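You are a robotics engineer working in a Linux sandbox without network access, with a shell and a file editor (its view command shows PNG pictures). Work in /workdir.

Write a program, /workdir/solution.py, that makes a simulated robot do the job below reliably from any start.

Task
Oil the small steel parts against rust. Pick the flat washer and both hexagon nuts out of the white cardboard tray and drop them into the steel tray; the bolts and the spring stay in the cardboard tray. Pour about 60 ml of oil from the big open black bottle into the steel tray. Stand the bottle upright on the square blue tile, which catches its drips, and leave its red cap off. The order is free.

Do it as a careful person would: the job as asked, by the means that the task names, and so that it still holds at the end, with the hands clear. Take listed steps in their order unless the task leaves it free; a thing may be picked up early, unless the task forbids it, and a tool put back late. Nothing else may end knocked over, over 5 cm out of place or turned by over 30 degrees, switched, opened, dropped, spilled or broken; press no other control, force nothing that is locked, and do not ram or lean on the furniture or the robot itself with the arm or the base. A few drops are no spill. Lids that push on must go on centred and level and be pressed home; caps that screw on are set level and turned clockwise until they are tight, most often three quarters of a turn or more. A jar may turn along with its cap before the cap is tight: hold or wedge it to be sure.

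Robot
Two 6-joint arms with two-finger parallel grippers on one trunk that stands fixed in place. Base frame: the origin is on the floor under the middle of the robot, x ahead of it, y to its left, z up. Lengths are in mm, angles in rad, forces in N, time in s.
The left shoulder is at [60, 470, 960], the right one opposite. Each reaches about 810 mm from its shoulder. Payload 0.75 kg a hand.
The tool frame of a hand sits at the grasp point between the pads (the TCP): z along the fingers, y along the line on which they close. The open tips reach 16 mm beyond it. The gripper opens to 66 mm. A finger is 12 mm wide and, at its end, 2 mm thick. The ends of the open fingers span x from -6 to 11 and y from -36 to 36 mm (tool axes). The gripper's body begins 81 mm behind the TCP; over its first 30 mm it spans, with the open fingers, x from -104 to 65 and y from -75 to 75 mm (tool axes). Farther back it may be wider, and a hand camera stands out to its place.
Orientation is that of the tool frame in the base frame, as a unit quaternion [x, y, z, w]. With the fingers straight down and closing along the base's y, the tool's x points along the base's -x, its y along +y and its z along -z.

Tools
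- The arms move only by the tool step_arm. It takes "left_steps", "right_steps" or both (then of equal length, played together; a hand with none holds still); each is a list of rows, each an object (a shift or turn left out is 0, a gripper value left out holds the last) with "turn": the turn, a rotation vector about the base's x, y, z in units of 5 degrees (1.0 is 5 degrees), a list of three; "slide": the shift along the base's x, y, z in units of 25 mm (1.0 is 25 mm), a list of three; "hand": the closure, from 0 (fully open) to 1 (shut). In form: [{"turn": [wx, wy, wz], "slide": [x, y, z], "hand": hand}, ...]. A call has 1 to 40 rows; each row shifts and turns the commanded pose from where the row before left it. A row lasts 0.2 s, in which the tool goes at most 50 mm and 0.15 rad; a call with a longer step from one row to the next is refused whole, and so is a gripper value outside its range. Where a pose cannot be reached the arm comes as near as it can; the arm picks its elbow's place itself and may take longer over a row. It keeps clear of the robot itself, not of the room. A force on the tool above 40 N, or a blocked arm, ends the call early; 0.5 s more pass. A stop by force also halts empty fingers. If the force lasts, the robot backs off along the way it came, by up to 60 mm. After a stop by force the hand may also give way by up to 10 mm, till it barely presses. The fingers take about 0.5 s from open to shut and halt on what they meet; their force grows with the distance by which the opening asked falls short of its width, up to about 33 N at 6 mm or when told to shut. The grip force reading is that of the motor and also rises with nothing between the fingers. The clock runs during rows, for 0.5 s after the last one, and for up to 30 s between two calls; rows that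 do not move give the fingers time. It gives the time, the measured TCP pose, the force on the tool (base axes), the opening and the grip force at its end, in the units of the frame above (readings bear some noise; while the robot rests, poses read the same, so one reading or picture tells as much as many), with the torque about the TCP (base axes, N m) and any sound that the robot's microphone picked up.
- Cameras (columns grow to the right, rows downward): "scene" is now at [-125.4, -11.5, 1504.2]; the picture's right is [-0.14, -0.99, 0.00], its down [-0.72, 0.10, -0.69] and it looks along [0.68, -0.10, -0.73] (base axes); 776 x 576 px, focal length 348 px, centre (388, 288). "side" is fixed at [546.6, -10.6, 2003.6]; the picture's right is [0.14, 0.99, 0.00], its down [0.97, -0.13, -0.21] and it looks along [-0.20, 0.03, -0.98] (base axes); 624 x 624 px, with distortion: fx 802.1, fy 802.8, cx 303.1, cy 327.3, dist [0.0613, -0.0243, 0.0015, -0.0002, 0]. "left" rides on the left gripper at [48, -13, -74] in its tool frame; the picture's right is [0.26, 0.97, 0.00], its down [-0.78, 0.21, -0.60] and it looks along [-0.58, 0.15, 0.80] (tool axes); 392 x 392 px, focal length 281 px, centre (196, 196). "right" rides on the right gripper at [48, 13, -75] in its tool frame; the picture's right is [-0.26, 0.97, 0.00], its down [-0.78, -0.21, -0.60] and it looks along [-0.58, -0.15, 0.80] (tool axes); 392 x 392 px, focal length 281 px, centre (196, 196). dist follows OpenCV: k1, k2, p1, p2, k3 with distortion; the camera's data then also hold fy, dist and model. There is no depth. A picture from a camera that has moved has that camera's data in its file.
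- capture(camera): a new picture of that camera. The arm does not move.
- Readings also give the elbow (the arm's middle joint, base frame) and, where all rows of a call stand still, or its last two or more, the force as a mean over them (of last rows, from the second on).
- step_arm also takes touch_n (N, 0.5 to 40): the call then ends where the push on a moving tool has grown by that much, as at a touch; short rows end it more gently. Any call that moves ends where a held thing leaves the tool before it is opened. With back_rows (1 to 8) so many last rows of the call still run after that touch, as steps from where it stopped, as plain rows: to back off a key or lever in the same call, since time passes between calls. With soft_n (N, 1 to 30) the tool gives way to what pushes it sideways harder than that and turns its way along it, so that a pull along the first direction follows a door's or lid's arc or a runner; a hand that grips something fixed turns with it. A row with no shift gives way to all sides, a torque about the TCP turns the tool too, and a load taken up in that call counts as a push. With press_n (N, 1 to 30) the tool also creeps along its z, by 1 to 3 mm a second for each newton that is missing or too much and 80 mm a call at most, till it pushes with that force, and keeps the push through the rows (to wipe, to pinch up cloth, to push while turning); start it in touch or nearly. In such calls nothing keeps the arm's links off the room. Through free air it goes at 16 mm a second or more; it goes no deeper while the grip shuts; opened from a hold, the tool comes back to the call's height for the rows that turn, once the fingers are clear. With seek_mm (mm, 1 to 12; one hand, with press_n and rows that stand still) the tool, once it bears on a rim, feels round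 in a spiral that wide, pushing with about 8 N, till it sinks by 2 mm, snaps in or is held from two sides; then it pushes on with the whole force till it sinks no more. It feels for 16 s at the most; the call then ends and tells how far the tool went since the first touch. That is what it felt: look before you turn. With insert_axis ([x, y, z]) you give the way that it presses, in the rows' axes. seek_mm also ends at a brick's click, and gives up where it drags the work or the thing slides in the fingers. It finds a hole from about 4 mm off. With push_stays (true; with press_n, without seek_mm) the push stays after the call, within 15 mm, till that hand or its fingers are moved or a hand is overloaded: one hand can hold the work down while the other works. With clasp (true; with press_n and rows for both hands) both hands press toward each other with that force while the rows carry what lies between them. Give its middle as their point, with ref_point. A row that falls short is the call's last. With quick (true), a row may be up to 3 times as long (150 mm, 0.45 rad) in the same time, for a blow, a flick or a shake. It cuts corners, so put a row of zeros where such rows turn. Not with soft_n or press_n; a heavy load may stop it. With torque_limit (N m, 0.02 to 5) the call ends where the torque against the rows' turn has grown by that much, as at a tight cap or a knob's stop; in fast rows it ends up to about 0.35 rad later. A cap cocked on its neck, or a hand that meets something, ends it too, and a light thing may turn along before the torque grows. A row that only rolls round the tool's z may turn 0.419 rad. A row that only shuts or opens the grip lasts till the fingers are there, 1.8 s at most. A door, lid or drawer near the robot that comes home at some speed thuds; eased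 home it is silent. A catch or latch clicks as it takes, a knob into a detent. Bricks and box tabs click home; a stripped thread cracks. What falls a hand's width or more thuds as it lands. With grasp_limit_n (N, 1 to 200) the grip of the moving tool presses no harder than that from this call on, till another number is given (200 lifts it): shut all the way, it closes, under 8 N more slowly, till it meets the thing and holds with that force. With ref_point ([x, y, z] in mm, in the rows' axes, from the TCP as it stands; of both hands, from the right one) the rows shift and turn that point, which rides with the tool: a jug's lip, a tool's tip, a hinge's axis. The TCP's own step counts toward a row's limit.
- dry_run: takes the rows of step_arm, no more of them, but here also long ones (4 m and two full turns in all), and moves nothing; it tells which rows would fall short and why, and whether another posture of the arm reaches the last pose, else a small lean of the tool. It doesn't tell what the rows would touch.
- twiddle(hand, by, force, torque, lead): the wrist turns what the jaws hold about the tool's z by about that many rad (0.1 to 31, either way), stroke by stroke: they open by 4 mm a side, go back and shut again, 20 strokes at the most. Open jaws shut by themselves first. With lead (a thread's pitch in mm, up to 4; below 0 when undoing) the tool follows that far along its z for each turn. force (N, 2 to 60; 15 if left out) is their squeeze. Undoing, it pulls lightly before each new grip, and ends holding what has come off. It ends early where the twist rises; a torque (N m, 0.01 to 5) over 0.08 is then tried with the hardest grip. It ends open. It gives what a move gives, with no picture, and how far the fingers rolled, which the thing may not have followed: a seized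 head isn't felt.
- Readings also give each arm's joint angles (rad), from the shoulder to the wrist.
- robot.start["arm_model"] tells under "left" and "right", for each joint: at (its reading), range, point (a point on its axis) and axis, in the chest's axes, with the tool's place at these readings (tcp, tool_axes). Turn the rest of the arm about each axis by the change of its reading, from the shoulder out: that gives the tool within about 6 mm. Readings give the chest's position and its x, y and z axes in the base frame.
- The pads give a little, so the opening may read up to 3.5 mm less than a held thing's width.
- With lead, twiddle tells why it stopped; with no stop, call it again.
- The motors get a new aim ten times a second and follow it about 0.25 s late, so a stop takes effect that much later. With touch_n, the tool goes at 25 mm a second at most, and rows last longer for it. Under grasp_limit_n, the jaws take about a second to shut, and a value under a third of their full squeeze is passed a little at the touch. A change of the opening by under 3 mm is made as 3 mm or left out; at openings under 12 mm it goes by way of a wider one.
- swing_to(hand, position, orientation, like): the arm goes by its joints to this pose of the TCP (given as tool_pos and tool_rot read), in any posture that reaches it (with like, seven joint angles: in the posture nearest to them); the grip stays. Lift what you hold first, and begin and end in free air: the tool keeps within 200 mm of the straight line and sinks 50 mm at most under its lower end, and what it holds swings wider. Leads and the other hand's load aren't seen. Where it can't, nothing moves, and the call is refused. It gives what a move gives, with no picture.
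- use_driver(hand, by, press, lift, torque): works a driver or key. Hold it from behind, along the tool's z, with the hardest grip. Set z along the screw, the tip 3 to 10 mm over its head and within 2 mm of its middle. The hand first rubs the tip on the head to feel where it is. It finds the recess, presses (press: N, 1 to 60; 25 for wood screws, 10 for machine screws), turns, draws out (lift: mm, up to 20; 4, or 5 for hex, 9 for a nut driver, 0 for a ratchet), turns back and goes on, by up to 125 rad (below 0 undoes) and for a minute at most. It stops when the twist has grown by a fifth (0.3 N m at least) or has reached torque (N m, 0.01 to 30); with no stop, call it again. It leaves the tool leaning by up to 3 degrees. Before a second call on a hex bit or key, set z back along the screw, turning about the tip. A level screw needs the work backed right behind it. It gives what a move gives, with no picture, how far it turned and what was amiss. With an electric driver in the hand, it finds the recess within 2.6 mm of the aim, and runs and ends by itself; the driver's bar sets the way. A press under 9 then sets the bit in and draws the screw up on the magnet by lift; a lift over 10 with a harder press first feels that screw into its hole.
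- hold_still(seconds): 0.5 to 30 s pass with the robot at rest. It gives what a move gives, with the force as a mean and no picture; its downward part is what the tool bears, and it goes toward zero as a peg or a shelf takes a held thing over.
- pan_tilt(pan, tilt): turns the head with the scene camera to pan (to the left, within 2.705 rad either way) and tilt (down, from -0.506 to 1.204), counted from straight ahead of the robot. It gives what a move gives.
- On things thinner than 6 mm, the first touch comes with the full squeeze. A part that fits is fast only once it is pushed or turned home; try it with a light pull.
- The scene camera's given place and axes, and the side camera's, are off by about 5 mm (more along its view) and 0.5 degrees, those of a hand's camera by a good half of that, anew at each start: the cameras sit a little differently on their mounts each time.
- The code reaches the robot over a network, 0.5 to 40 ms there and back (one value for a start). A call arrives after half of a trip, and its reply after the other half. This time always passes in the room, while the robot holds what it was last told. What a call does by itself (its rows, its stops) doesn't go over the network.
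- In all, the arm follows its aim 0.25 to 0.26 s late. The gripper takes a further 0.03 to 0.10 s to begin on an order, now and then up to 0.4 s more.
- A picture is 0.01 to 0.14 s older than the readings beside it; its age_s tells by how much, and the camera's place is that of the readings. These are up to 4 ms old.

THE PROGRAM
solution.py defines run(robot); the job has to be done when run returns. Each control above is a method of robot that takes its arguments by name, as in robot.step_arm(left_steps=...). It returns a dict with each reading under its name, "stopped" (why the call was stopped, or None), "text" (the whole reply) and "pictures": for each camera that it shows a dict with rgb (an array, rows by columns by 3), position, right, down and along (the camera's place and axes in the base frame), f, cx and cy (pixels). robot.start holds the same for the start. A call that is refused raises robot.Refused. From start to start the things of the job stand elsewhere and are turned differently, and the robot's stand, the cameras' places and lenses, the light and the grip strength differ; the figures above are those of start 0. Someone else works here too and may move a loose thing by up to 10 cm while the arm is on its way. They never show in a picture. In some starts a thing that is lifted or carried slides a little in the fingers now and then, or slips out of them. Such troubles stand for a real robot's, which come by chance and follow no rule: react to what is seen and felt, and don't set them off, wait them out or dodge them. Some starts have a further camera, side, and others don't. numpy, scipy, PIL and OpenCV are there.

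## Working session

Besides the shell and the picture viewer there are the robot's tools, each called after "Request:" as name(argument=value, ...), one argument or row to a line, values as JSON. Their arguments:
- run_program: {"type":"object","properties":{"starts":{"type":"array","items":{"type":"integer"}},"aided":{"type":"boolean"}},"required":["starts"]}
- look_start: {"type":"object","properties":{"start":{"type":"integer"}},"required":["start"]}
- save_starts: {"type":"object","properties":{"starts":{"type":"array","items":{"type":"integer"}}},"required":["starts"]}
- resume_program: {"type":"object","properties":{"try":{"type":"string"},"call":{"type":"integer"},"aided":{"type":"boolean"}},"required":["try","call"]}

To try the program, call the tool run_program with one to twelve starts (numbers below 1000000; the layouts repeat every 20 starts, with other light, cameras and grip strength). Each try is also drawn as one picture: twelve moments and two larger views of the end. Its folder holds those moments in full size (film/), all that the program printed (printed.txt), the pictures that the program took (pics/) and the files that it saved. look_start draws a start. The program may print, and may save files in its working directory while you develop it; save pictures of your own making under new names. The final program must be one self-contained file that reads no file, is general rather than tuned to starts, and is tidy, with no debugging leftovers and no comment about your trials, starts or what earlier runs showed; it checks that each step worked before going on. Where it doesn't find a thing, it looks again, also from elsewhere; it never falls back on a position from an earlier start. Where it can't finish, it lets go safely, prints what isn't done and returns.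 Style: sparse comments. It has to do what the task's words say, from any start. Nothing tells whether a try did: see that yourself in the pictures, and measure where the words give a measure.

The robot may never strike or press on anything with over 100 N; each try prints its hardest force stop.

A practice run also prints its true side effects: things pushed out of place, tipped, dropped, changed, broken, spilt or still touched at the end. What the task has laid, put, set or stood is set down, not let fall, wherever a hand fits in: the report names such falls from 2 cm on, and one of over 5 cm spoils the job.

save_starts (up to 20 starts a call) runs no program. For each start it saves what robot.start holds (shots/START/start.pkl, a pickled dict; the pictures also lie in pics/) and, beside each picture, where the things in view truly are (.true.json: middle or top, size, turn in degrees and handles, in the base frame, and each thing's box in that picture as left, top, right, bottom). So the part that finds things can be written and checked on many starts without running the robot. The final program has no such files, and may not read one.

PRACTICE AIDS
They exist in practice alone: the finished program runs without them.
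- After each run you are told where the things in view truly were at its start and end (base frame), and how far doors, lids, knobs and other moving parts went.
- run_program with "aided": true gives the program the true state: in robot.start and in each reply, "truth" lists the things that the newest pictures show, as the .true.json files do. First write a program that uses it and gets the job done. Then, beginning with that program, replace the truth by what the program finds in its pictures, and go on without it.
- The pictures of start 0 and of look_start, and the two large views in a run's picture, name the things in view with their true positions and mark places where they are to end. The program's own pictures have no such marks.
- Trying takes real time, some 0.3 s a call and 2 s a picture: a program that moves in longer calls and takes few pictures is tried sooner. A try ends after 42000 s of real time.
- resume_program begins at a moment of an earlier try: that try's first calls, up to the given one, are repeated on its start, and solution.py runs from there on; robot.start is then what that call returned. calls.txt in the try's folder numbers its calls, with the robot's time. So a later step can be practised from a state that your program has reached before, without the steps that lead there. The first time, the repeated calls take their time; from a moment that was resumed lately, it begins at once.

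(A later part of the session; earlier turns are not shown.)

Request:
run_program(
  starts=[0,1,4,9,11,12,16,19],
  aided=true,
)

```text
start 0: the program ran to its end; ended at 223 s after 137 calls; force stops 0; side effects: none; picture: runs/018_start0/film.png
truly, at the start (base frame, mm): M10 washer middle [370.0, 179.0, 915.0], turned -83.0 degrees; steel parts tray middle [540.0, 130.0, 973.0], turned 180.0 degrees; M10 nut middle [347.0, 101.0, 918.0], turned -85.0 degrees; M10 nut middle [363.0, 209.0, 918.0], turned -86.0 degrees; motor oil bottle middle [543.0, -85.0, 1021.0], turned -148.0 degrees; wall tile middle [367.0, -124.0, 914.0], turned 12.0 degrees; front catch of the bit case middle [417.0, 388.0, 1166.0], turned to -0.0 degrees (shut 0.0, open 80.0); M8 x 40 bolt middle [337.0, 193.0, 921.0], turned -80.0 degrees; M8 x 40 bolt middle [345.0, 139.0, 921.0], turned -80.0 degrees; 30 mm spring middle [369.0, 143.0, 921.0], turned -88.0 degrees; cardboard parts tray middle [380.0, 130.0, 930.0], turned -84.0 degrees; bit case lid middle [500.0, 359.0, 1033.0], turned to -0.0 degrees (shut 0.0, open 88.0); M6 x 20 bolt middle [349.0, 70.0, 920.0], turned -81.0 degrees; M8 x 30 bolt middle [503.0, 179.0, 962.0], turned 177.0 degrees; lid middle [450.0, 310.0, 921.0], turned -180.0 degrees; rear catch of the bit case middle [583.0, 388.0, 1166.0], turned to -0.0 degrees (shut 0.0, open 80.0)
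truly, at the end (base frame, mm): M10 washer middle [370.0, 177.0, 915.0], turned -82.0 degrees; steel parts tray middle [535.0, 130.0, 971.0], turned 179.0 degrees; M10 nut middle [414.0, 87.0, 918.0], turned -83.0 degrees; M10 nut middle [459.0, 102.0, 958.0], turned -84.0 degrees; motor oil bottle middle [543.0, -85.0, 1021.0], turned -148.0 degrees; wall tile middle [367.0, -124.0, 914.0], turned 12.0 degrees; M8 x 40 bolt middle [339.0, 191.0, 921.0], turned -79.0 degrees; 30 mm spring middle [370.0, 141.0, 921.0], turned -88.0 degrees; M8 x 40 bolt middle [347.0, 139.0, 921.0], turned -81.0 degrees; cardboard parts tray middle [380.0, 128.0, 930.0], turned -84.0 degrees; M8 x 30 bolt middle [498.0, 180.0, 961.0], turned 176.0 degrees; M6 x 20 bolt middle [350.0, 68.0, 920.0], turned -80.0 degrees; 42 mm ball bearing middle [542.0, 163.0, 959.0], turned 176.0 degrees; lid middle [450.0, 310.0, 921.0], turned -180.0 degrees; bit case lid middle [500.0, 359.0, 1033.0], turned to -0.0 degrees (shut 0.0, open 88.0); bit case middle [500.0, 424.0, 1052.0], turned -90.0 degrees
truly, parts that move: front catch of the bit case turns from 0 (shut) to 80 (open) degrees: -0 at the start, -0 to -0 on the way, -0 at the end; bit case lid turns from 0 (shut) to 88 (open) degrees: -0 at the start, -0 to -0 on the way, -0 at the end; rear catch of the bit case turns from 0 (shut) to 80 (open) degrees: -0 at the start, -0 to -0 on the way, -0 at the end; far bench drawer slides from 0 (shut) to 416 (open) mm: 0 at the start, 0 to 0 on the way, 0 at the end; stickered bench drawer slides from 0 (shut) to 416 (open) mm: 0 at the start, 0 to 0 on the way, 0 at the end
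TROUBLE the fingers have no room round a nut

start 1: the program ran to its end; ended at 454 s after 260 calls; force stops 0; side effects: spilled 246 ml or g; something was spilt; picture: runs/018_start1/film.png
truly, at the start (base frame, mm): M10 washer middle [320.0, 129.0, 915.0], turned -83.0 degrees; steel parts tray middle [490.0, 80.0, 973.0], turned 180.0 degrees; M10 nut middle [297.0, 51.0, 918.0], turned -85.0 degrees; M10 nut middle [313.0, 159.0, 918.0], turned -86.0 degrees; motor oil bottle middle [500.0, -184.0, 1021.0], turned 161.0 degrees; wall tile middle [332.0, -167.0, 914.0], turned 168.0 degrees; front catch of the bit case middle [367.0, 338.0, 1166.0], turned to -0.0 degrees (shut 0.0, open 80.0); bit case middle [450.0, 374.0, 1052.0], turned -90.0 degrees; oil filter middle [350.0, 590.0, 945.0], turned -180.0 degrees; bit case lid middle [450.0, 309.0, 1033.0], turned to -0.0 degrees (shut 0.0, open 88.0); rear catch of the bit case middle [533.0, 338.0, 1166.0], turned to -0.0 degrees (shut 0.0, open 80.0); planter trough middle [548.0, -470.0, 985.0], turned -90.0 degrees; threadlock bottle middle [350.0, 700.0, 945.0], turned -180.0 degrees; lid middle [400.0, 260.0, 921.0], turned -180.0 degrees; brake pad middle [470.0, 647.0, 915.0], turned -180.0 degrees; M8 x 40 bolt middle [287.0, 143.0, 921.0], turned -80.0 degrees
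truly, at the end (base frame, mm): M10 washer middle [443.0, 60.0, 955.0], turned -75.0 degrees; steel parts tray middle [488.0, 80.0, 973.0], turned -180.0 degrees; M10 nut middle [406.0, 43.0, 958.0], turned -89.0 degrees; M10 nut middle [406.0, 83.0, 958.0], turned -118.0 degrees; motor oil bottle middle [333.0, -162.0, 1029.0], turned -147.0 degrees; wall tile middle [332.0, -167.0, 914.0], turned 168.0 degrees; front catch of the bit case middle [367.0, 338.0, 1166.0], turned to -0.0 degrees (shut 0.0, open 80.0); bit case middle [450.0, 374.0, 1052.0], turned -90.0 degrees; bit case lid middle [450.0, 309.0, 1033.0], turned to -0.0 degrees (shut 0.0, open 88.0); rear catch of the bit case middle [533.0, 338.0, 1166.0], turned to -0.0 degrees (shut 0.0, open 80.0); lid middle [400.0, 260.0, 921.0], turned -180.0 degrees; M8 x 40 bolt middle [288.0, 140.0, 921.0], turned -80.0 degrees; planter trough middle [548.0, -470.0, 985.0], turned -90.0 degrees; M8 x 40 bolt middle [296.0, 86.0, 921.0], turned -80.0 degrees; oil filter middle [350.0, 590.0, 945.0], turned -180.0 degrees; 30 mm spring middle [321.0, 82.0, 921.0], turned -86.0 degrees
truly, parts that move: front catch of the bit case turns from 0 (shut) to 80 (open) degrees: -0 at the start, -0 to -0 on the way, -0 at the end; bit case lid turns from 0 (shut) to 88 (open) degrees: -0 at the start, -0 to -0 on the way, -0 at the end; rear catch of the bit case turns from 0 (shut) to 80 (open) degrees: -0 at the start, -0 to -0 on the way, -0 at the end; far bench drawer slides from 0 (shut) to 416 (open) mm: 0 at the start, 0 to 0 on the way, 0 at the end; stickered bench drawer slides from 0 (shut) to 416 (open) mm: 0 at the start, 0 to 0 on the way, 0 at the end

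start 4: the program ran to its end; ended at 443 s after 245 calls; force stops 0; side effects: spilled 180 ml or g; something was spilt; picture: runs/018_start4/film.png
truly, at the start (base frame, mm): M10 washer middle [320.0, 179.0, 915.0], turned -83.0 degrees; steel parts tray middle [490.0, 130.0, 973.0], turned 180.0 degrees; M10 nut middle [297.0, 101.0, 918.0], turned -85.0 degrees; M10 nut middle [313.0, 209.0, 918.0], turned -86.0 degrees; motor oil bottle middle [537.0, -149.0, 1021.0], turned -31.0 degrees; wall tile middle [327.0, -161.0, 914.0], turned 4.0 degrees; front catch of the bit case middle [367.0, 388.0, 1166.0], turned to -0.0 degrees (shut 0.0, open 80.0); M8 x 40 bolt middle [295.0, 139.0, 921.0], turned -80.0 degrees; 30 mm spring middle [319.0, 143.0, 921.0], turned -88.0 degrees; M8 x 40 bolt middle [287.0, 193.0, 921.0], turned -80.0 degrees; cardboard parts tray middle [330.0, 130.0, 930.0], turned -84.0 degrees; M6 x 20 bolt middle [299.0, 70.0, 920.0], turned -81.0 degrees; planter trough middle [548.0, -420.0, 985.0], turned -90.0 degrees; M8 x 30 bolt middle [453.0, 179.0, 962.0], turned 177.0 degrees; bit case lid middle [450.0, 359.0, 1033.0], turned to -0.0 degrees (shut 0.0, open 88.0); 42 mm ball bearing middle [497.0, 163.0, 961.0], turned 177.0 degrees
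truly, at the end (base frame, mm): M10 washer middle [443.0, 118.0, 955.0], turned -77.0 degrees; steel parts tray middle [488.0, 129.0, 973.0], turned -180.0 degrees; M10 nut middle [406.0, 97.0, 958.0], turned -88.0 degrees; M10 nut middle [404.0, 129.0, 958.0], turned -117.0 degrees; motor oil bottle middle [322.0, -159.0, 1029.0], turned 34.0 degrees; wall tile middle [327.0, -161.0, 914.0], turned 4.0 degrees; front catch of the bit case middle [367.0, 388.0, 1166.0], turned to -0.0 degrees (shut 0.0, open 80.0); bit case lid middle [450.0, 359.0, 1033.0], turned to -0.0 degrees (shut 0.0, open 88.0); bit case middle [450.0, 424.0, 1052.0], turned -90.0 degrees; rear catch of the bit case middle [533.0, 388.0, 1166.0], turned to -0.0 degrees (shut 0.0, open 80.0); M8 x 40 bolt middle [288.0, 189.0, 921.0], turned -79.0 degrees; lid middle [400.0, 310.0, 921.0], turned -180.0 degrees; M8 x 40 bolt middle [296.0, 136.0, 921.0], turned -81.0 degrees; 30 mm spring middle [322.0, 130.0, 921.0], turned -86.0 degrees; planter trough middle [548.0, -420.0, 985.0], turned -90.0 degrees; cardboard parts tray middle [331.0, 126.0, 930.0], turned -84.0 degrees
truly, parts that move: front catch of the bit case turns from 0 (shut) to 80 (open) degrees: -0 at the start, -0 to -0 on the way, -0 at the end; bit case lid turns from 0 (shut) to 88 (open) degrees: -0 at the start, -0 to -0 on the way, -0 at the end; rear catch of the bit case turns from 0 (shut) to 80 (open) degrees: -0 at the start, -0 to -0 on the way, -0 at the end; far bench drawer slides from 0 (shut) to 416 (open) mm: 0 at the start, 0 to 0 on the way, 0 at the end; stickered bench drawer slides from 0 (shut) to 416 (open) mm: 0 at the start, 0 to 0 on the way, 0 at the end

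start 9: the program ran to its end; ended at 402 s after 230 calls; force stops 4, the hardest at 43 N; side effects: spilled 224 ml or g; oil bottle is still touched; something was spilt; picture: runs/018_start9/film.png
truly, at the start (base frame, mm): M10 washer middle [320.0, 179.0, 915.0], turned -83.0 degrees; steel parts tray middle [490.0, 130.0, 973.0], turned 180.0 degrees; M10 nut middle [297.0, 101.0, 918.0], turned -85.0 degrees; M10 nut middle [313.0, 209.0, 918.0], turned -86.0 degrees; motor oil bottle middle [503.0, -65.0, 1021.0], turned 168.0 degrees; wall tile middle [317.0, -157.0, 914.0], turned -170.0 degrees; front catch of the bit case middle [373.0, 379.0, 1166.0], turned to -0.0 degrees (shut 0.0, open 80.0); bit case lid middle [458.0, 354.0, 1033.0], turned to -0.0 degrees (shut 0.0, open 88.0); M8 x 40 bolt middle [287.0, 193.0, 921.0], turned -80.0 degrees; M8 x 40 bolt middle [295.0, 139.0, 921.0], turned -80.0 degrees; 30 mm spring middle [319.0, 143.0, 921.0], turned -88.0 degrees; M8 x 30 bolt middle [453.0, 179.0, 962.0], turned 177.0 degrees; cardboard parts tray middle [330.0, 130.0, 930.0], turned -84.0 degrees; rear catch of the bit case middle [539.0, 388.0, 1166.0], turned to -0.0 degrees (shut 0.0, open 80.0); lid middle [400.0, 310.0, 921.0], turned -180.0 degrees; planter trough middle [548.0, -420.0, 985.0], turned -90.0 degrees
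truly, at the end (base frame, mm): M10 washer middle [440.0, 115.0, 955.0], turned -75.0 degrees; steel parts tray middle [488.0, 130.0, 973.0], turned 180.0 degrees; M10 nut middle [410.0, 100.0, 958.0], turned -84.0 degrees; M10 nut middle [409.0, 135.0, 958.0], turned -84.0 degrees; motor oil bottle middle [342.0, -142.0, 1040.0], turned -141.0 degrees; wall tile middle [317.0, -157.0, 914.0], turned -170.0 degrees; front catch of the bit case middle [373.0, 379.0, 1166.0], turned to -0.0 degrees (shut 0.0, open 80.0); bit case lid middle [458.0, 354.0, 1033.0], turned to -0.0 degrees (shut 0.0, open 88.0); M8 x 30 bolt middle [452.0, 179.0, 961.0], turned 177.0 degrees; 42 mm ball bearing middle [496.0, 163.0, 960.0], turned 177.0 degrees; rear catch of the bit case middle [539.0, 388.0, 1166.0], turned to -0.0 degrees (shut 0.0, open 80.0); lid middle [400.0, 310.0, 921.0], turned -180.0 degrees; bit case middle [454.0, 420.0, 1052.0], turned -87.0 degrees; cardboard parts tray middle [331.0, 127.0, 930.0], turned -84.0 degrees; 30 mm spring middle [320.0, 134.0, 921.0], turned -87.0 degrees; M8 x 40 bolt middle [287.0, 189.0, 921.0], turned -79.0 degrees
truly, parts that move: front catch of the bit case turns from 0 (shut) to 80 (open) degrees: -0 at the start, -0 to -0 on the way, -0 at the end; bit case lid turns from 0 (shut) to 88 (open) degrees: -0 at the start, -0 to -0 on the way, -0 at the end; rear catch of the bit case turns from 0 (shut) to 80 (open) degrees: -0 at the start, -0 to -0 on the way, -0 at the end; far bench drawer slides from 0 (shut) to 416 (open) mm: 0 at the start, 0 to 0 on the way, 0 at the end; stickered bench drawer slides from 0 (shut) to 416 (open) mm: 0 at the start, 0 to 0 on the way, 0 at the end
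TROUBLE the right arm was stopped: stopped in row 3 (right hand): the force on the tool passed its limit at 43 N (the readings are from after the stop); the commanded pose is now the measured one

start 11: the program ran to its end; ended at 493 s after 281 calls; force stops 0; side effects: spilled 240 ml or g; something was spilt; picture: runs/018_start11/film.png
truly, at the start (base frame, mm): M10 washer middle [320.0, 129.0, 915.0], turned -83.0 degrees; steel parts tray middle [490.0, 80.0, 973.0], turned 180.0 degrees; M10 nut middle [297.0, 51.0, 918.0], turned -85.0 degrees; M10 nut middle [313.0, 159.0, 918.0], turned -86.0 degrees; motor oil bottle middle [499.0, -82.0, 1021.0], turned 159.0 degrees; wall tile middle [325.0, -182.0, 914.0], turned -3.0 degrees; front catch of the bit case middle [367.0, 338.0, 1166.0], turned to -0.0 degrees (shut 0.0, open 80.0); bit case middle [450.0, 374.0, 1052.0], turned -90.0 degrees; oil filter middle [350.0, 590.0, 945.0], turned -180.0 degrees; bit case lid middle [450.0, 309.0, 1033.0], turned to -0.0 degrees (shut 0.0, open 88.0); rear catch of the bit case middle [533.0, 338.0, 1166.0], turned to -0.0 degrees (shut 0.0, open 80.0); planter trough middle [548.0, -470.0, 985.0], turned -90.0 degrees; threadlock bottle middle [350.0, 700.0, 945.0], turned -180.0 degrees; lid middle [400.0, 260.0, 921.0], turned -180.0 degrees; brake pad middle [470.0, 647.0, 915.0], turned -180.0 degrees; M8 x 40 bolt middle [287.0, 143.0, 921.0], turned -80.0 degrees
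truly, at the end (base frame, mm): M10 washer middle [437.0, 65.0, 955.0], turned -78.0 degrees; steel parts tray middle [489.0, 80.0, 973.0], turned 180.0 degrees; M10 nut middle [410.0, 48.0, 958.0], turned -93.0 degrees; M10 nut middle [414.0, 86.0, 958.0], turned -83.0 degrees; motor oil bottle middle [323.0, -182.0, 1029.0], turned -147.0 degrees; wall tile middle [325.0, -182.0, 914.0], turned -3.0 degrees; front catch of the bit case middle [367.0, 338.0, 1166.0], turned to -0.0 degrees (shut 0.0, open 80.0); bit case middle [450.0, 374.0, 1052.0], turned -90.0 degrees; bit case lid middle [450.0, 309.0, 1033.0], turned to -0.0 degrees (shut 0.0, open 88.0); rear catch of the bit case middle [533.0, 338.0, 1166.0], turned to -0.0 degrees (shut 0.0, open 80.0); lid middle [400.0, 260.0, 921.0], turned -180.0 degrees; M8 x 40 bolt middle [287.0, 142.0, 921.0], turned -80.0 degrees; planter trough middle [548.0, -470.0, 985.0], turned -90.0 degrees; M8 x 40 bolt middle [294.0, 90.0, 921.0], turned -79.0 degrees; oil filter middle [350.0, 590.0, 945.0], turned -180.0 degrees; 30 mm spring middle [320.0, 85.0, 921.0], turned -87.0 degrees
truly, parts that move: front catch of the bit case turns from 0 (shut) to 80 (open) degrees: -0 at the start, -0 to -0 on the way, -0 at the end; bit case lid turns from 0 (shut) to 88 (open) degrees: -0 at the start, -0 to -0 on the way, -0 at the end; rear catch of the bit case turns from 0 (shut) to 80 (open) degrees: -0 at the start, -0 to -0 on the way, -0 at the end; far bench drawer slides from 0 (shut) to 416 (open) mm: 0 at the start, 0 to 0 on the way, 0 at the end; stickered bench drawer slides from 0 (shut) to 416 (open) mm: 0 at the start, 0 to 0 on the way, 0 at the end

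start 12: the program ran to its end; ended at 696 s after 410 calls; force stops 0; side effects: spilled 233 ml or g; something was spilt; picture: runs/018_start12/film.png
truly, at the start (base frame, mm): M10 washer middle [320.0, 129.0, 915.0], turned -83.0 degrees; steel parts tray middle [490.0, 80.0, 973.0], turned 180.0 degrees; M10 nut middle [297.0, 51.0, 918.0], turned -85.0 degrees; M10 nut middle [313.0, 159.0, 918.0], turned -86.0 degrees; motor oil bottle middle [600.0, -166.0, 1021.0], turned -33.0 degrees; wall tile middle [315.0, -234.0, 914.0], turned 85.0 degrees; front catch of the bit case middle [367.0, 338.0, 1166.0], turned to -0.0 degrees (shut 0.0, open 80.0); M8 x 40 bolt middle [287.0, 143.0, 921.0], turned -80.0 degrees; M8 x 40 bolt middle [295.0, 89.0, 921.0], turned -80.0 degrees; 30 mm spring middle [319.0, 93.0, 921.0], turned -88.0 degrees; cardboard parts tray middle [330.0, 80.0, 930.0], turned -84.0 degrees; bit case lid middle [450.0, 309.0, 1033.0], turned to -0.0 degrees (shut 0.0, open 88.0); planter trough middle [548.0, -470.0, 985.0], turned -90.0 degrees; M6 x 20 bolt middle [299.0, 20.0, 920.0], turned -81.0 degrees; M8 x 30 bolt middle [453.0, 129.0, 962.0], turned 177.0 degrees; lid middle [400.0, 260.0, 921.0], turned -180.0 degrees
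truly, at the end (base frame, mm): M10 washer middle [442.0, 63.0, 955.0], turned -79.0 degrees; steel parts tray middle [489.0, 80.0, 973.0], turned -180.0 degrees; M10 nut middle [409.0, 43.0, 958.0], turned -95.0 degrees; M10 nut middle [409.0, 82.0, 958.0], turned -84.0 degrees; motor oil bottle middle [311.0, -233.0, 1030.0], turned 29.0 degrees; wall tile middle [315.0, -234.0, 914.0], turned 85.0 degrees; front catch of the bit case middle [367.0, 338.0, 1166.0], turned to -0.0 degrees (shut 0.0, open 80.0); bit case middle [450.0, 374.0, 1052.0], turned -90.0 degrees; bit case lid middle [450.0, 309.0, 1033.0], turned to -0.0 degrees (shut 0.0, open 88.0); rear catch of the bit case middle [533.0, 338.0, 1166.0], turned to -0.0 degrees (shut 0.0, open 80.0); M8 x 40 bolt middle [287.0, 139.0, 921.0], turned -80.0 degrees; lid middle [400.0, 260.0, 921.0], turned -180.0 degrees; planter trough middle [553.0, -472.0, 985.0], turned -93.0 degrees; M8 x 40 bolt middle [296.0, 88.0, 921.0], turned -81.0 degrees; 30 mm spring middle [320.0, 81.0, 921.0], turned -86.0 degrees; oil filter middle [350.0, 590.0, 945.0], turned -180.0 degrees
truly, parts that move: front catch of the bit case turns from 0 (shut) to 80 (open) degrees: -0 at the start, -0 to -0 on the way, -0 at the end; bit case lid turns from 0 (shut) to 88 (open) degrees: -0 at the start, -0 to -0 on the way, -0 at the end; rear catch of the bit case turns from 0 (shut) to 80 (open) degrees: -0 at the start, -0 to -0 on the way, -0 at the end; far bench drawer slides from 0 (shut) to 416 (open) mm: 0 at the start, 0 to 0 on the way, 0 at the end; stickered bench drawer slides from 0 (shut) to 416 (open) mm: 0 at the start, 0 to 0 on the way, 0 at the end

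start 16: the program ran to its end; ended at 132 s after 70 calls; force stops 0; side effects: none; picture: runs/018_start16/film.png
truly, at the start (base frame, mm): M10 washer middle [320.0, 129.0, 915.0], turned -83.0 degrees; steel parts tray middle [490.0, 80.0, 973.0], turned 180.0 degrees; M10 nut middle [297.0, 51.0, 918.0], turned -85.0 degrees; M10 nut middle [313.0, 159.0, 918.0], turned -86.0 degrees; motor oil bottle middle [529.0, -217.0, 1021.0], turned -5.0 degrees; wall tile middle [324.0, -226.0, 914.0], turned -104.0 degrees; front catch of the bit case middle [367.0, 338.0, 1166.0], turned to -0.0 degrees (shut 0.0, open 80.0); bit case middle [450.0, 374.0, 1052.0], turned -90.0 degrees; bit case lid middle [450.0, 309.0, 1033.0], turned to -0.0 degrees (shut 0.0, open 88.0); oil filter middle [350.0, 590.0, 945.0], turned -180.0 degrees; rear catch of the bit case middle [533.0, 338.0, 1166.0], turned to -0.0 degrees (shut 0.0, open 80.0); planter trough middle [548.0, -470.0, 985.0], turned -90.0 degrees; threadlock bottle middle [350.0, 700.0, 945.0], turned -180.0 degrees; lid middle [400.0, 260.0, 921.0], turned -180.0 degrees; brake pad middle [470.0, 647.0, 915.0], turned -180.0 degrees; M8 x 40 bolt middle [287.0, 143.0, 921.0], turned -80.0 degrees
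truly, at the end (base frame, mm): M10 washer middle [320.0, 129.0, 915.0], turned -83.0 degrees; steel parts tray middle [489.0, 80.0, 973.0], turned 180.0 degrees; M10 nut middle [367.0, 47.0, 918.0], turned -92.0 degrees; M10 nut middle [413.0, 51.0, 958.0], turned -86.0 degrees; motor oil bottle middle [529.0, -217.0, 1021.0], turned -5.0 degrees; wall tile middle [324.0, -226.0, 914.0], turned -104.0 degrees; 30 mm spring middle [319.0, 93.0, 921.0], turned -88.0 degrees; M8 x 40 bolt middle [287.0, 143.0, 921.0], turned -80.0 degrees; M8 x 40 bolt middle [295.0, 89.0, 921.0], turned -80.0 degrees; cardboard parts tray middle [330.0, 80.0, 930.0], turned -84.0 degrees; M8 x 30 bolt middle [453.0, 129.0, 962.0], turned 177.0 degrees; M6 x 20 bolt middle [299.0, 20.0, 920.0], turned -81.0 degrees; 42 mm ball bearing middle [497.0, 113.0, 961.0], turned 177.0 degrees; lid middle [400.0, 260.0, 921.0], turned -180.0 degrees; bit case lid middle [450.0, 309.0, 1033.0], turned to -0.0 degrees (shut 0.0, open 88.0); front catch of the bit case middle [367.0, 338.0, 1166.0], turned to -0.0 degrees (shut 0.0, open 80.0)
truly, parts that move: front catch of the bit case turns from 0 (shut) to 80 (open) degrees: -0 at the start, -0 to -0 on the way, -0 at the end; bit case lid turns from 0 (shut) to 88 (open) degrees: -0 at the start, -0 to -0 on the way, -0 at the end; rear catch of the bit case turns from 0 (shut) to 80 (open) degrees: -0 at the start, -0 to -0 on the way, -0 at the end; far bench drawer slides from 0 (shut) to 416 (open) mm: 0 at the start, 0 to 0 on the way, 0 at the end; stickered bench drawer slides from 0 (shut) to 416 (open) mm: 0 at the start, 0 to 0 on the way, 0 at the end
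TROUBLE the fingers have no room round a nut

start 19: the program ran to its end; ended at 503 s after 296 calls; force stops 0; side effects: none; picture: runs/018_start19/film.png
truly, at the start (base frame, mm): M10 washer middle [320.0, 129.0, 915.0], turned -83.0 degrees; steel parts tray middle [490.0, 80.0, 973.0], turned 180.0 degrees; M10 nut middle [297.0, 51.0, 918.0], turned -85.0 degrees; M10 nut middle [313.0, 159.0, 918.0], turned -86.0 degrees; motor oil bottle middle [523.0, -176.0, 1021.0], turned -38.0 degrees; wall tile middle [318.0, -203.0, 914.0], turned -23.0 degrees; front catch of the bit case middle [367.0, 338.0, 1166.0], turned to -0.0 degrees (shut 0.0, open 80.0); bit case middle [450.0, 374.0, 1052.0], turned -90.0 degrees; oil filter middle [350.0, 590.0, 945.0], turned -180.0 degrees; bit case lid middle [450.0, 309.0, 1033.0], turned to -0.0 degrees (shut 0.0, open 88.0); rear catch of the bit case middle [533.0, 338.0, 1166.0], turned to -0.0 degrees (shut 0.0, open 80.0); planter trough middle [548.0, -470.0, 985.0], turned -90.0 degrees; threadlock bottle middle [350.0, 700.0, 945.0], turned -180.0 degrees; lid middle [400.0, 260.0, 921.0], turned -180.0 degrees; brake pad middle [470.0, 647.0, 915.0], turned -180.0 degrees; M8 x 40 bolt middle [287.0, 143.0, 921.0], turned -80.0 degrees
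truly, at the end (base frame, mm): M10 washer middle [442.0, 63.0, 955.0], turned -74.0 degrees; steel parts tray middle [488.0, 80.0, 973.0], turned -180.0 degrees; M10 nut middle [407.0, 45.0, 958.0], turned -90.0 degrees; M10 nut middle [409.0, 82.0, 958.0], turned -82.0 degrees; motor oil bottle middle [334.0, -214.0, 1029.0], turned -114.0 degrees; wall tile middle [317.0, -203.0, 914.0], turned -23.0 degrees; front catch of the bit case middle [367.0, 338.0, 1166.0], turned to -0.0 degrees (shut 0.0, open 80.0); bit case lid middle [450.0, 309.0, 1033.0], turned to -0.0 degrees (shut 0.0, open 88.0); M8 x 30 bolt middle [451.0, 129.0, 961.0], turned 177.0 degrees; 42 mm ball bearing middle [495.0, 113.0, 960.0], turned 177.0 degrees; rear catch of the bit case middle [533.0, 338.0, 1166.0], turned to -0.0 degrees (shut 0.0, open 80.0); lid middle [400.0, 260.0, 921.0], turned -180.0 degrees; bit case middle [450.0, 374.0, 1052.0], turned -90.0 degrees; cardboard parts tray middle [331.0, 77.0, 930.0], turned -84.0 degrees; M8 x 40 bolt middle [287.0, 140.0, 921.0], turned -79.0 degrees; 30 mm spring middle [320.0, 80.0, 921.0], turned -87.0 degrees
truly, parts that move: front catch of the bit case turns from 0 (shut) to 80 (open) degrees: -0 at the start, -0 to -0 on the way, -0 at the end; bit case lid turns from 0 (shut) to 88 (open) degrees: -0 at the start, -0 to -0 on the way, -0 at the end; rear catch of the bit case turns from 0 (shut) to 80 (open) degrees: -0 at the start, -0 to -0 on the way, -0 at the end; far bench drawer slides from 0 (shut) to 416 (open) mm: 0 at the start, 0 to 0 on the way, 0 at the end; stickered bench drawer slides from 0 (shut) to 416 (open) mm: 0 at the start, 0 to 0 on the way, 0 at the end
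TROUBLE it could not be brought there
```

```bash
cd /workdir
for s in 0 16; do echo "== $s"; grep -v -E '^d[0-9-]|^met|^left|^right' runs/018_start$s/out.txt | cut -c1-190 | sed -n '3,40p' | sed 's/np.float32//g; s/array//g; s/ q=\[.*\]//'; done
```

```text
== 0
[((0.86), 'nut', ([365.4, 208.6, 914. ])), ((0.85), 'nut', ([347.4, 100.3, 914. ])), ((0.88), 'washer', ([371.9, 178.1, 914. ]))]
pinch nut [365.4 208.6 914. ] 0.99 70.0 [  5.9  16.3 -98.5] 21.7
hover    t=93.3 l p=[360.4 194.5 968.4] err=[-0.1 -0.4  0.9] [ 0.2 -0.2 -0.4] F=[ 1.1 -2.3  6.2] S=7.3 w=21.2 
seen [([-0.4, -0.5,  0. ])]
grip     t=104.1 l p=[363.5 200.  932.8] err=[ 1.3 -0.3  0.8] [-0.  -0.2  0.1] F=[ 2.5 -2.2  8.6] S=11.0 w=17.4 
lifted   t=107.6 l p=[ 355.   179.7 1054.9] err=[ 0.3 -0.1 -0.2] [-0.2  0.  -0.1] F=[-10.9  12.5  -7.1] S=-17.1 w=17.4 
drop     t=111.3 l p=[457.3  98.7 987. ] err=[ 1.9 -0.8 -2.7] [-0.1  0.1 -0.1] F=[ 3.3 -2.3  6.9] S=8.3 w=17.4 
[((0.86), 'nut', ([347.4, 100.3, 914. ])), ((0.88), 'washer', ([371.9, 178.1, 914. ]))]
pinch nut [347.4 100.3 914. ] 0.42 -175.0 [ -8.7  -0.8 -99.6] 23.1
hover    t=125.9 l p=[358.6 102.4 967.8] err=[ 1.1  1.2 -0.2] [ 0.2 -0.3 -0.1] F=[ 1.6 -1.7  6.5] S=7.4 w=23.2 
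seen [([ 0. , -0.5,  0. ])]
grip     t=134.9 l p=[354.5  99.6 935. ] err=[-0.  -0.9  0.5] [-0.1 -0.2 -0.1] F=[-0.7  0.   3.3] S=3.9 w=0.0 
lifted   t=139.7 l p=[ 363.5  101.8 1058.5] err=[-1.7  0.4  2. ] [-0.2  0.  -0.1] F=[-15.7  14.3  -9.8] S=-19.2 w=22.9 
[((0.8), 'nut', ([412.4,  88.1, 914. ])), ((0.88), 'washer', ([371.9, 178.1, 914. ]))]
pinch nut [412.4  88.1 914. ] 2.32 -80.0 [  3.  -17.1 -98.5] 23.4
hover    t=150.4 l p=[410.3 103.4 968.9] err=[0.5 0.9 1.4] [-0.  -0.2  0.3] F=[ 4.8 -2.   9.8] S=12.5 w=23.8 
seen []
lifted   t=153.0 l p=[ 409.5  120.1 1052.3] err=[ 2.3  2.4 -2.8] [0.6 0.1 0.3] F=[-0.7 -0.8 -6.9] S=-6.1 w=23.8 
[((0.8), 'nut', ([412.3,  88.6, 914. ])), ((0.88), 'washer', ([371.4, 178.1, 914. ]))]
pinch nut [412.3  88.6 914. ] 2.28 -80.0 [  3.  -17.1 -98.5] 23.4
hover    t=165.8 l p=[409.9 103.7 968.4] err=[0.1 0.8 1. ] [-0.  -0.   0.1] F=[ 7.5 -5.4 15.4] S=21.3 w=23.8 
seen []
lifted   t=168.3 l p=[ 405.7  116.9 1054.1] err=[-1.4 -1.3 -1. ] [-0.  -0.2 -0. ] F=[-0.5 -1.6 -8.4] S=-7.2 w=23.8 
[((0.8), 'nut', ([412.9,  88.1, 914. ])), ((0.88), 'washer', ([371.5, 177.6, 914. ]))]
pinch nut [412.9  88.1 914. ] 2.67 -100.0 [ -1.5  -8.6 -99.6] 24.8
hover    t=180.8 l p=[415.   93.5 968.8] err=[ 1.1 -0.7  0.9] [-0.5 -0.  -0. ] F=[ 8.  -4.6 10.6] S=16.1 w=24.9 
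seen []
lifted   t=183.3 l p=[ 414.2  102.3 1051.3] err=[-1.1  0.5 -5.3] [0.4 0.1 0.2] F=[-17.8  16.1 -10.7] S=-20.5 w=24.9 
[((0.8), 'nut', ([412.4,  88.1, 914. ])), ((0.87), 'washer', ([371.5, 177.6, 914. ]))]
pinch nut [412.4  88.1 914. ] 2.33 -80.0 [  3.  -17.1 -98.5] 23.4
hover    t=195.6 l p=[410.1  98.6 969.1] err=[ 0.3 -3.8  1.7] [-0.1  0.3  0.3] F=[ 4.6 -3.1  8.3] S=11.3 w=22.9 
seen []
lifted   t=198.1 l p=[ 404.6  118.8 1054. ] err=[-2.6  1.2 -1.1] [ 0.3  0.  -0.1] F=[-1.6 -0.6 -8. ] S=-7.6 w=23.2 
[((0.76), 'nut', ([412.4,  87.6, 914. ])), ((0.88), 'washer', ([372. , 177.6, 914. ]))]
pinch nut [412.4  87.6 914. ] 2.44 100.0 [  4.5 -25.5 -96.6] 23.4
hover    t=210.4 l p=[409.2  98.8 970.3] err=[-1.2 -0.5  1.8] [-0.2  0.1 -0.3] F=[ 6.1 -2.7 14.9] S=18.5 w=23.8 
seen [([-0.5,  0.4,  0. ])]
lifted   t=217.4 l p=[ 403.8  121.9 1019.5] err=[ -2.   -0.6 -34.9] [ 3.6  3.8 -0.5] F=[-1.3 -1.1 -7.3] S=-6.5 w=23.8 
== 16
[((0.81), 'nut', ([315.6, 160. , 914. ])), ((0.8), 'nut', ([300.4,  51.8, 914. ])), ((0.83), 'washer', ([322.4, 129.5, 914. ]))]
pinch nut [315.6 160.  914. ] 0.93 75.0 [  4.5  16.8 -98.5] 22.2
hover    t=93.8 l p=[312.6 145.6 967.2] err=[ 0.7 -0.3 -0.3] [-0.2 -0.1 -0.1] F=[ 0.1 -2.6  6.9] S=8.0 w=22.5 
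seen [([ 1.1, -0.9,  0. ])]
grip     t=102.9 l p=[314.8 150.7 934. ] err=[ 0.3  0.  -0.5] [-0.1 -0.1  0. ] F=[ 1.  -3.2  7.2] S=10.3 w=17.1 
lifted   t=106.4 l p=[ 309.6  130.9 1051.4] err=[ 0.7  0.8 -3.7] [0.1 0.4 0.1] F=[-10.4  17.   -8.2] S=-19.9 w=16.8 
drop     t=110.1 l p=[410.9  53.2 991.6] err=[1.8 1.5 1.8] [ 0.1 -0.4  0.4] F=[ 2.9 -3.4  7.6] S=9.4 w=16.8 
[((0.81), 'nut', ([299.9,  52.2, 914. ])), ((0.83), 'washer', ([321.8, 129.9, 914. ]))]
pinch nut [299.9  52.2 914. ] 0.43 -175.0 [ -8.7  -0.8 -99.6] 21.2
hover    t=125.6 l p=[311.1  51.  968.6] err=[ 1.2 -2.1  0.7] [-0.  -0.4 -0.2] F=[ 2.9 -4.5  5.7] S=8.6 w=20.7 
seen []
lifted   t=128.1 l p=[ 318.7   54.8 1058.8] err=[1.  1.  2.2] [-0.6  0.   0.1] F=[-14.3  22.1 -11.4] S=-22.3 w=20.7 
[((0.7), 'nut', ([370.2,  47.6, 914. ])), ((0.84), 'washer', ([322.4, 129.5, 914. ]))]
TROUBLE the fingers have no room round a nut
```

```bash
cd /workdir && echo "== 9"; tail -14 runs/018_start9/out.txt | cut -c1-215; echo "== 19"; grep -E 'TRUE|^grip .* r p' runs/018_start19/out.txt | cut -c1-150; echo "== 12"; grep -E 'TRUE|^grip .* r p|STOP|^pinch' runs/018_start12/out.txt | cut -c1-150
```

```text
== 9
carry    t=331.2 r p=[ 434.6 -124.1 1184. ] err=[-0.6  1.4  0.1] [-0.2 -0.3  0.1] F=[ 1.2 -1.1  1.2] S=0.8 w=50.3 q=[0.98, 0.02, 1.88, -1.87, 0.91, 0.31] 
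carry    t=332.9 r p=[ 425.  -117.2 1217.3] err=[-1.1  0.4  2.1] [-0.1 -0.4  0.3] F=[  2.    1.6 -10.1] S=-10.2 w=50.3 q=[0.99, 0.01, 1.87, -2.05, 0.96, 0.2] 
carry    t=334.5 r p=[ 413.5 -107.1 1235.2] err=[-1.3  0.6 -0.1] [ 0.1 -0.2  0.4] F=[2.5 1.  4. ] S=3.5 w=50.3 q=[0.99, 0.02, 1.88, -2.21, 1.0, 0.12] 
carry    t=383.2 r p=[ 436.6 -127.6 1188.1] err=[ 1.4 -2.1  4.2] [ 0.4 -0.3 -0.5] F=[ 3.1  6.9 -7.1] S=-5.3 w=50.3 q=[0.98, 0.01, 1.87, -1.86, 0.91, 0.3] 
carry    t=386.8 r p=[ 422.1 -156.1 1167.4] err=[-0.3 -0.7  7.3] [-1.  -1.   0.4] F=[-0.3  2.3 -7.1] S=-7.1 w=50.0 q=[0.93, -0.13, 1.84, -1.15, 0.73, 0.22] 
carry    t=388.9 r p=[ 378.1 -216.3 1179.2] err=[ 0.7 -0.4 -4.9] [ 0.5  0.7 -0.4] F=[ 6.7 11.1  5.3] S=8.4 w=47.7 q=[0.87, -0.37, 1.9, -0.67, 0.79, 0.09] 
carry    t=392.0 r p=[ 397.3  -81.1 1118.2] err=[-0.5  0.9 -0.8] [-0.2 -0.1 -0.1] F=[ -6.6 -12.9  -5.6] S=-10.9 w=47.7 q=[1.03, 0.04, 1.66, -0.84, 0.8, 0.45] 
carry    t=393.9 r p=[ 356.7 -123.1 1125. ] err=[ 1.9 -0.4 -1.6] [ 0.1  0.3 -0. ] F=[ 7.3 13.5  3. ] S=7.4 w=47.7 q=[1.01, -0.17, 1.82, -0.6, 0.76, 0.52] 
carry    t=395.9 r p=[ 311.  -160.4 1124.5] err=[-1.2 -2.1  0. ] [ 0.1 -0.1  0.1] F=[ 5.8 11.4  4.1] S=7.1 w=47.7 q=[1.0, -0.38, 2.01, -0.41, 0.7, 0.63] 
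STOP     t=397.8 r p=[ 314.7 -155.  1106.9] err=[0. 0. 0.] [0. 0. 0.] F=[-3.  -2.4 -2.7] S=-3.8 w=48.1 q=[1.0, -0.39, 2.13, -0.59, 0.51, 0.8] stopped in row 7 (right hand): the force on the tool passed its limit at 
STOP     t=399.1 r p=[ 314.2 -154.3 1106.7] err=[0. 0. 0.] [0. 0. 0.] F=[-0.6 -2.1 -3.7] S=-3.5 w=48.1 q=[1.0, -0.39, 2.14, -0.62, 0.51, 0.83] stopped in row 4 (right hand): the force on the tool passed its limit at
STOP     t=400.4 r p=[ 314.  -154.7 1106.1] err=[0. 0. 0.] [0. 0. 0.] F=[-1.1 -2.2 -4.3] S=-4.1 w=48.5 q=[1.0, -0.39, 2.14, -0.63, 0.5, 0.85] stopped in row 4 (right hand): the force on the tool passed its limit at 
STOP     t=401.6 r p=[ 314.6 -154.4 1106.2] err=[0. 0. 0.] [0. 0. 0.] F=[-0.4 -3.6 -3.7] S=-3.9 w=48.5 q=[1.0, -0.39, 2.15, -0.65, 0.49, 0.87] stopped in row 3 (right hand): the force on the tool passed its limit at
TROUBLE the right arm was stopped: stopped in row 3 (right hand): the force on the tool passed its limit at 43 N (the readings are from after the stop); the commanded pose is now the measured one
== 19
TRUE start bottle-tile [205.  27. 107.] yaw 142.0 tilt 0 | est [206.1  28.6] 142.4
TRUE sighted bottle-tile [205.  27. 107.] yaw 142.0 tilt 0 | est [205.5  29.1] 142.9
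TRUE sighted bottle-tile [205.  27. 107.] yaw 142.0 tilt 0 | est [204.5  30. ] 143.2
TRUE sighted bottle-tile [205.  27. 107.] yaw 142.0 tilt 0 | est [205.   29.1] 143.4
TRUE sighted bottle-tile [205.  27. 107.] yaw 142.0 tilt 0 | est [204.2  29. ] 142.4
TRUE sighted bottle-tile [205.  27. 107.] yaw 142.0 tilt 0 | est [204.7  29. ] 141.6
TRUE sighted bottle-tile [205.  27. 107.] yaw 142.0 tilt 0 | est [204.8  29.1] 143.2
TRUE sighted bottle-tile [205.  27. 107.] yaw 142.0 tilt 0 | est [204.8  28.6] 141.6
TRUE sighted bottle-tile [205.  27. 107.] yaw 142.0 tilt 0 | est [204.2  29.7] 142.9
TRUE sighted bottle-tile [205.  27. 107.] yaw 142.0 tilt 0 | est [204.8  28.6] 142.2
TRUE sighted bottle-tile [205.  27. 107.] yaw 142.0 tilt 0 | est [204.8  29.1] 142.7
TRUE sighted bottle-tile [205.  27. 107.] yaw 142.0 tilt 0 | est [205.3  28.5] 141.6
grip     t=482.0 r p=[ 524.7 -171.4 1123.9] err=[ 2.7 -0.5  3.4] [ 0.4 -0.6 -0.3] F=[-2.7 -3.8  0.7] S=-0.7 w=32.8 q=[0.69, 0.16, 1.42, -0.57, 0.82, 0
== 12
TRUE start bottle-tile [285.  68. 107.] yaw 147.0 tilt 0 | est [282.9  71.1] 146.5
pinch nut [297.   51.6 914. ] 0.53 -175.0 [ -8.7  -0.8 -99.6] 21.2
pinch nut [311.5 160.4 914. ] 0.82 75.0 [  4.5  16.8 -98.5] 22.2
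pinch washer [319.  129.5 914. ] 0.75 180.0 [  8.7  -0.  -99.6] 33.0
TRUE sighted bottle-tile [285.  68. 107.] yaw 147.0 tilt 0 | est [285.1  68.8] 148.8
TRUE sighted bottle-tile [285.  68. 107.] yaw 147.0 tilt 0 | est [285.8  68.2] 146.7
TRUE sighted bottle-tile [285.  68. 107.] yaw 147.0 tilt 0 | est [286.9  67.6] 149.3
TRUE sighted bottle-tile [285.  68. 107.] yaw 147.0 tilt 0 | est [285.4  68.7] 146.7
TRUE sighted bottle-tile [285.  68. 107.] yaw 147.0 tilt 0 | est [285.4  68.1] 146.2
grip     t=334.0 r p=[ 595.1 -163.9 1119.8] err=[ 1.5 -0.3 -0.7] [-0.2 -0.4 -0.1] F=[-13.3 -10.4  -1. ] S=-4.1 w=37.7 q=[0.62, 0.39, 1.1, -0.48, 0.85,
TRUE sighted bottle-tile [ -2.   9. 115.] yaw 27.0 tilt 0 | est [-0.2  8.5] 26.1
grip     t=404.3 r p=[ 315.6 -226.8 1028.5] err=[0.7 1.2 0.5] [0.1 0.  0.1] F=[-5.2 -9.2  0.1] S=-5.8 w=55.4 q=[0.98, -0.45, 2.38, -0.89, 0.55, 1.13] 
TRUE held bottle-tile [ -1.   8. 116.] yaw 27.0 tilt 0 | est [2.3 8.2] 26.1
TRUE tipped bottle-tile [176. 181. 159.] yaw 45.0 tilt 69 | est [2.3 8.2] 26.1
TRUE sighted bottle-tile [-12.  -7. 115.] yaw 22.0 tilt 0 | est [-11.7  -6.8] 22.6
TRUE sighted bottle-tile [-12.  -7. 115.] yaw 22.0 tilt 0 | est [-11.1  -7.3] 21.6
grip     t=553.6 r p=[ 305.4 -243.  1126.8] err=[ 0.4  0.3 -1.7] [-0.8 -0.2 -0.1] F=[-1.5  1.1  4.3] S=3.3 w=37.9 q=[0.78, -0.62, 2.16, -0.09, 0.7, 0.
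TRUE sighted bottle-tile [-13.   7. 116.] yaw 26.0 tilt 0 | est [-11.7   7.8] 25.9
TRUE sighted bottle-tile [-13.   7. 116.] yaw 26.0 tilt 0 | est [-11.7   7.2] 24.9
grip     t=617.7 r p=[ 305.6 -228.8 1126.2] err=[ 0.8  0.5 -2.3] [-0.6 -0.1  0.1] F=[-7.6 -5.7 -2.4] S=-4.0 w=38.6 q=[0.79, -0.58, 2.14, -0.04, 0.68, 
TRUE sighted bottle-tile [-13.   7. 116.] yaw 25.0 tilt 0 | est [-11.3   7.2] 24.6
grip     t=654.1 r p=[ 305.  -229.7 1127.3] err=[ 0.5 -0.5 -1.3] [-0.1  0.3 -0.2] F=[-0.5 -1.8  4.3] S=2.9 w=37.9 q=[0.79, -0.59, 2.14, -0.04, 0.69, 0
TRUE sighted bottle-tile [ -4.   1. 116.] yaw 29.0 tilt 0 | est [-3.6  0.5] 28.3
```

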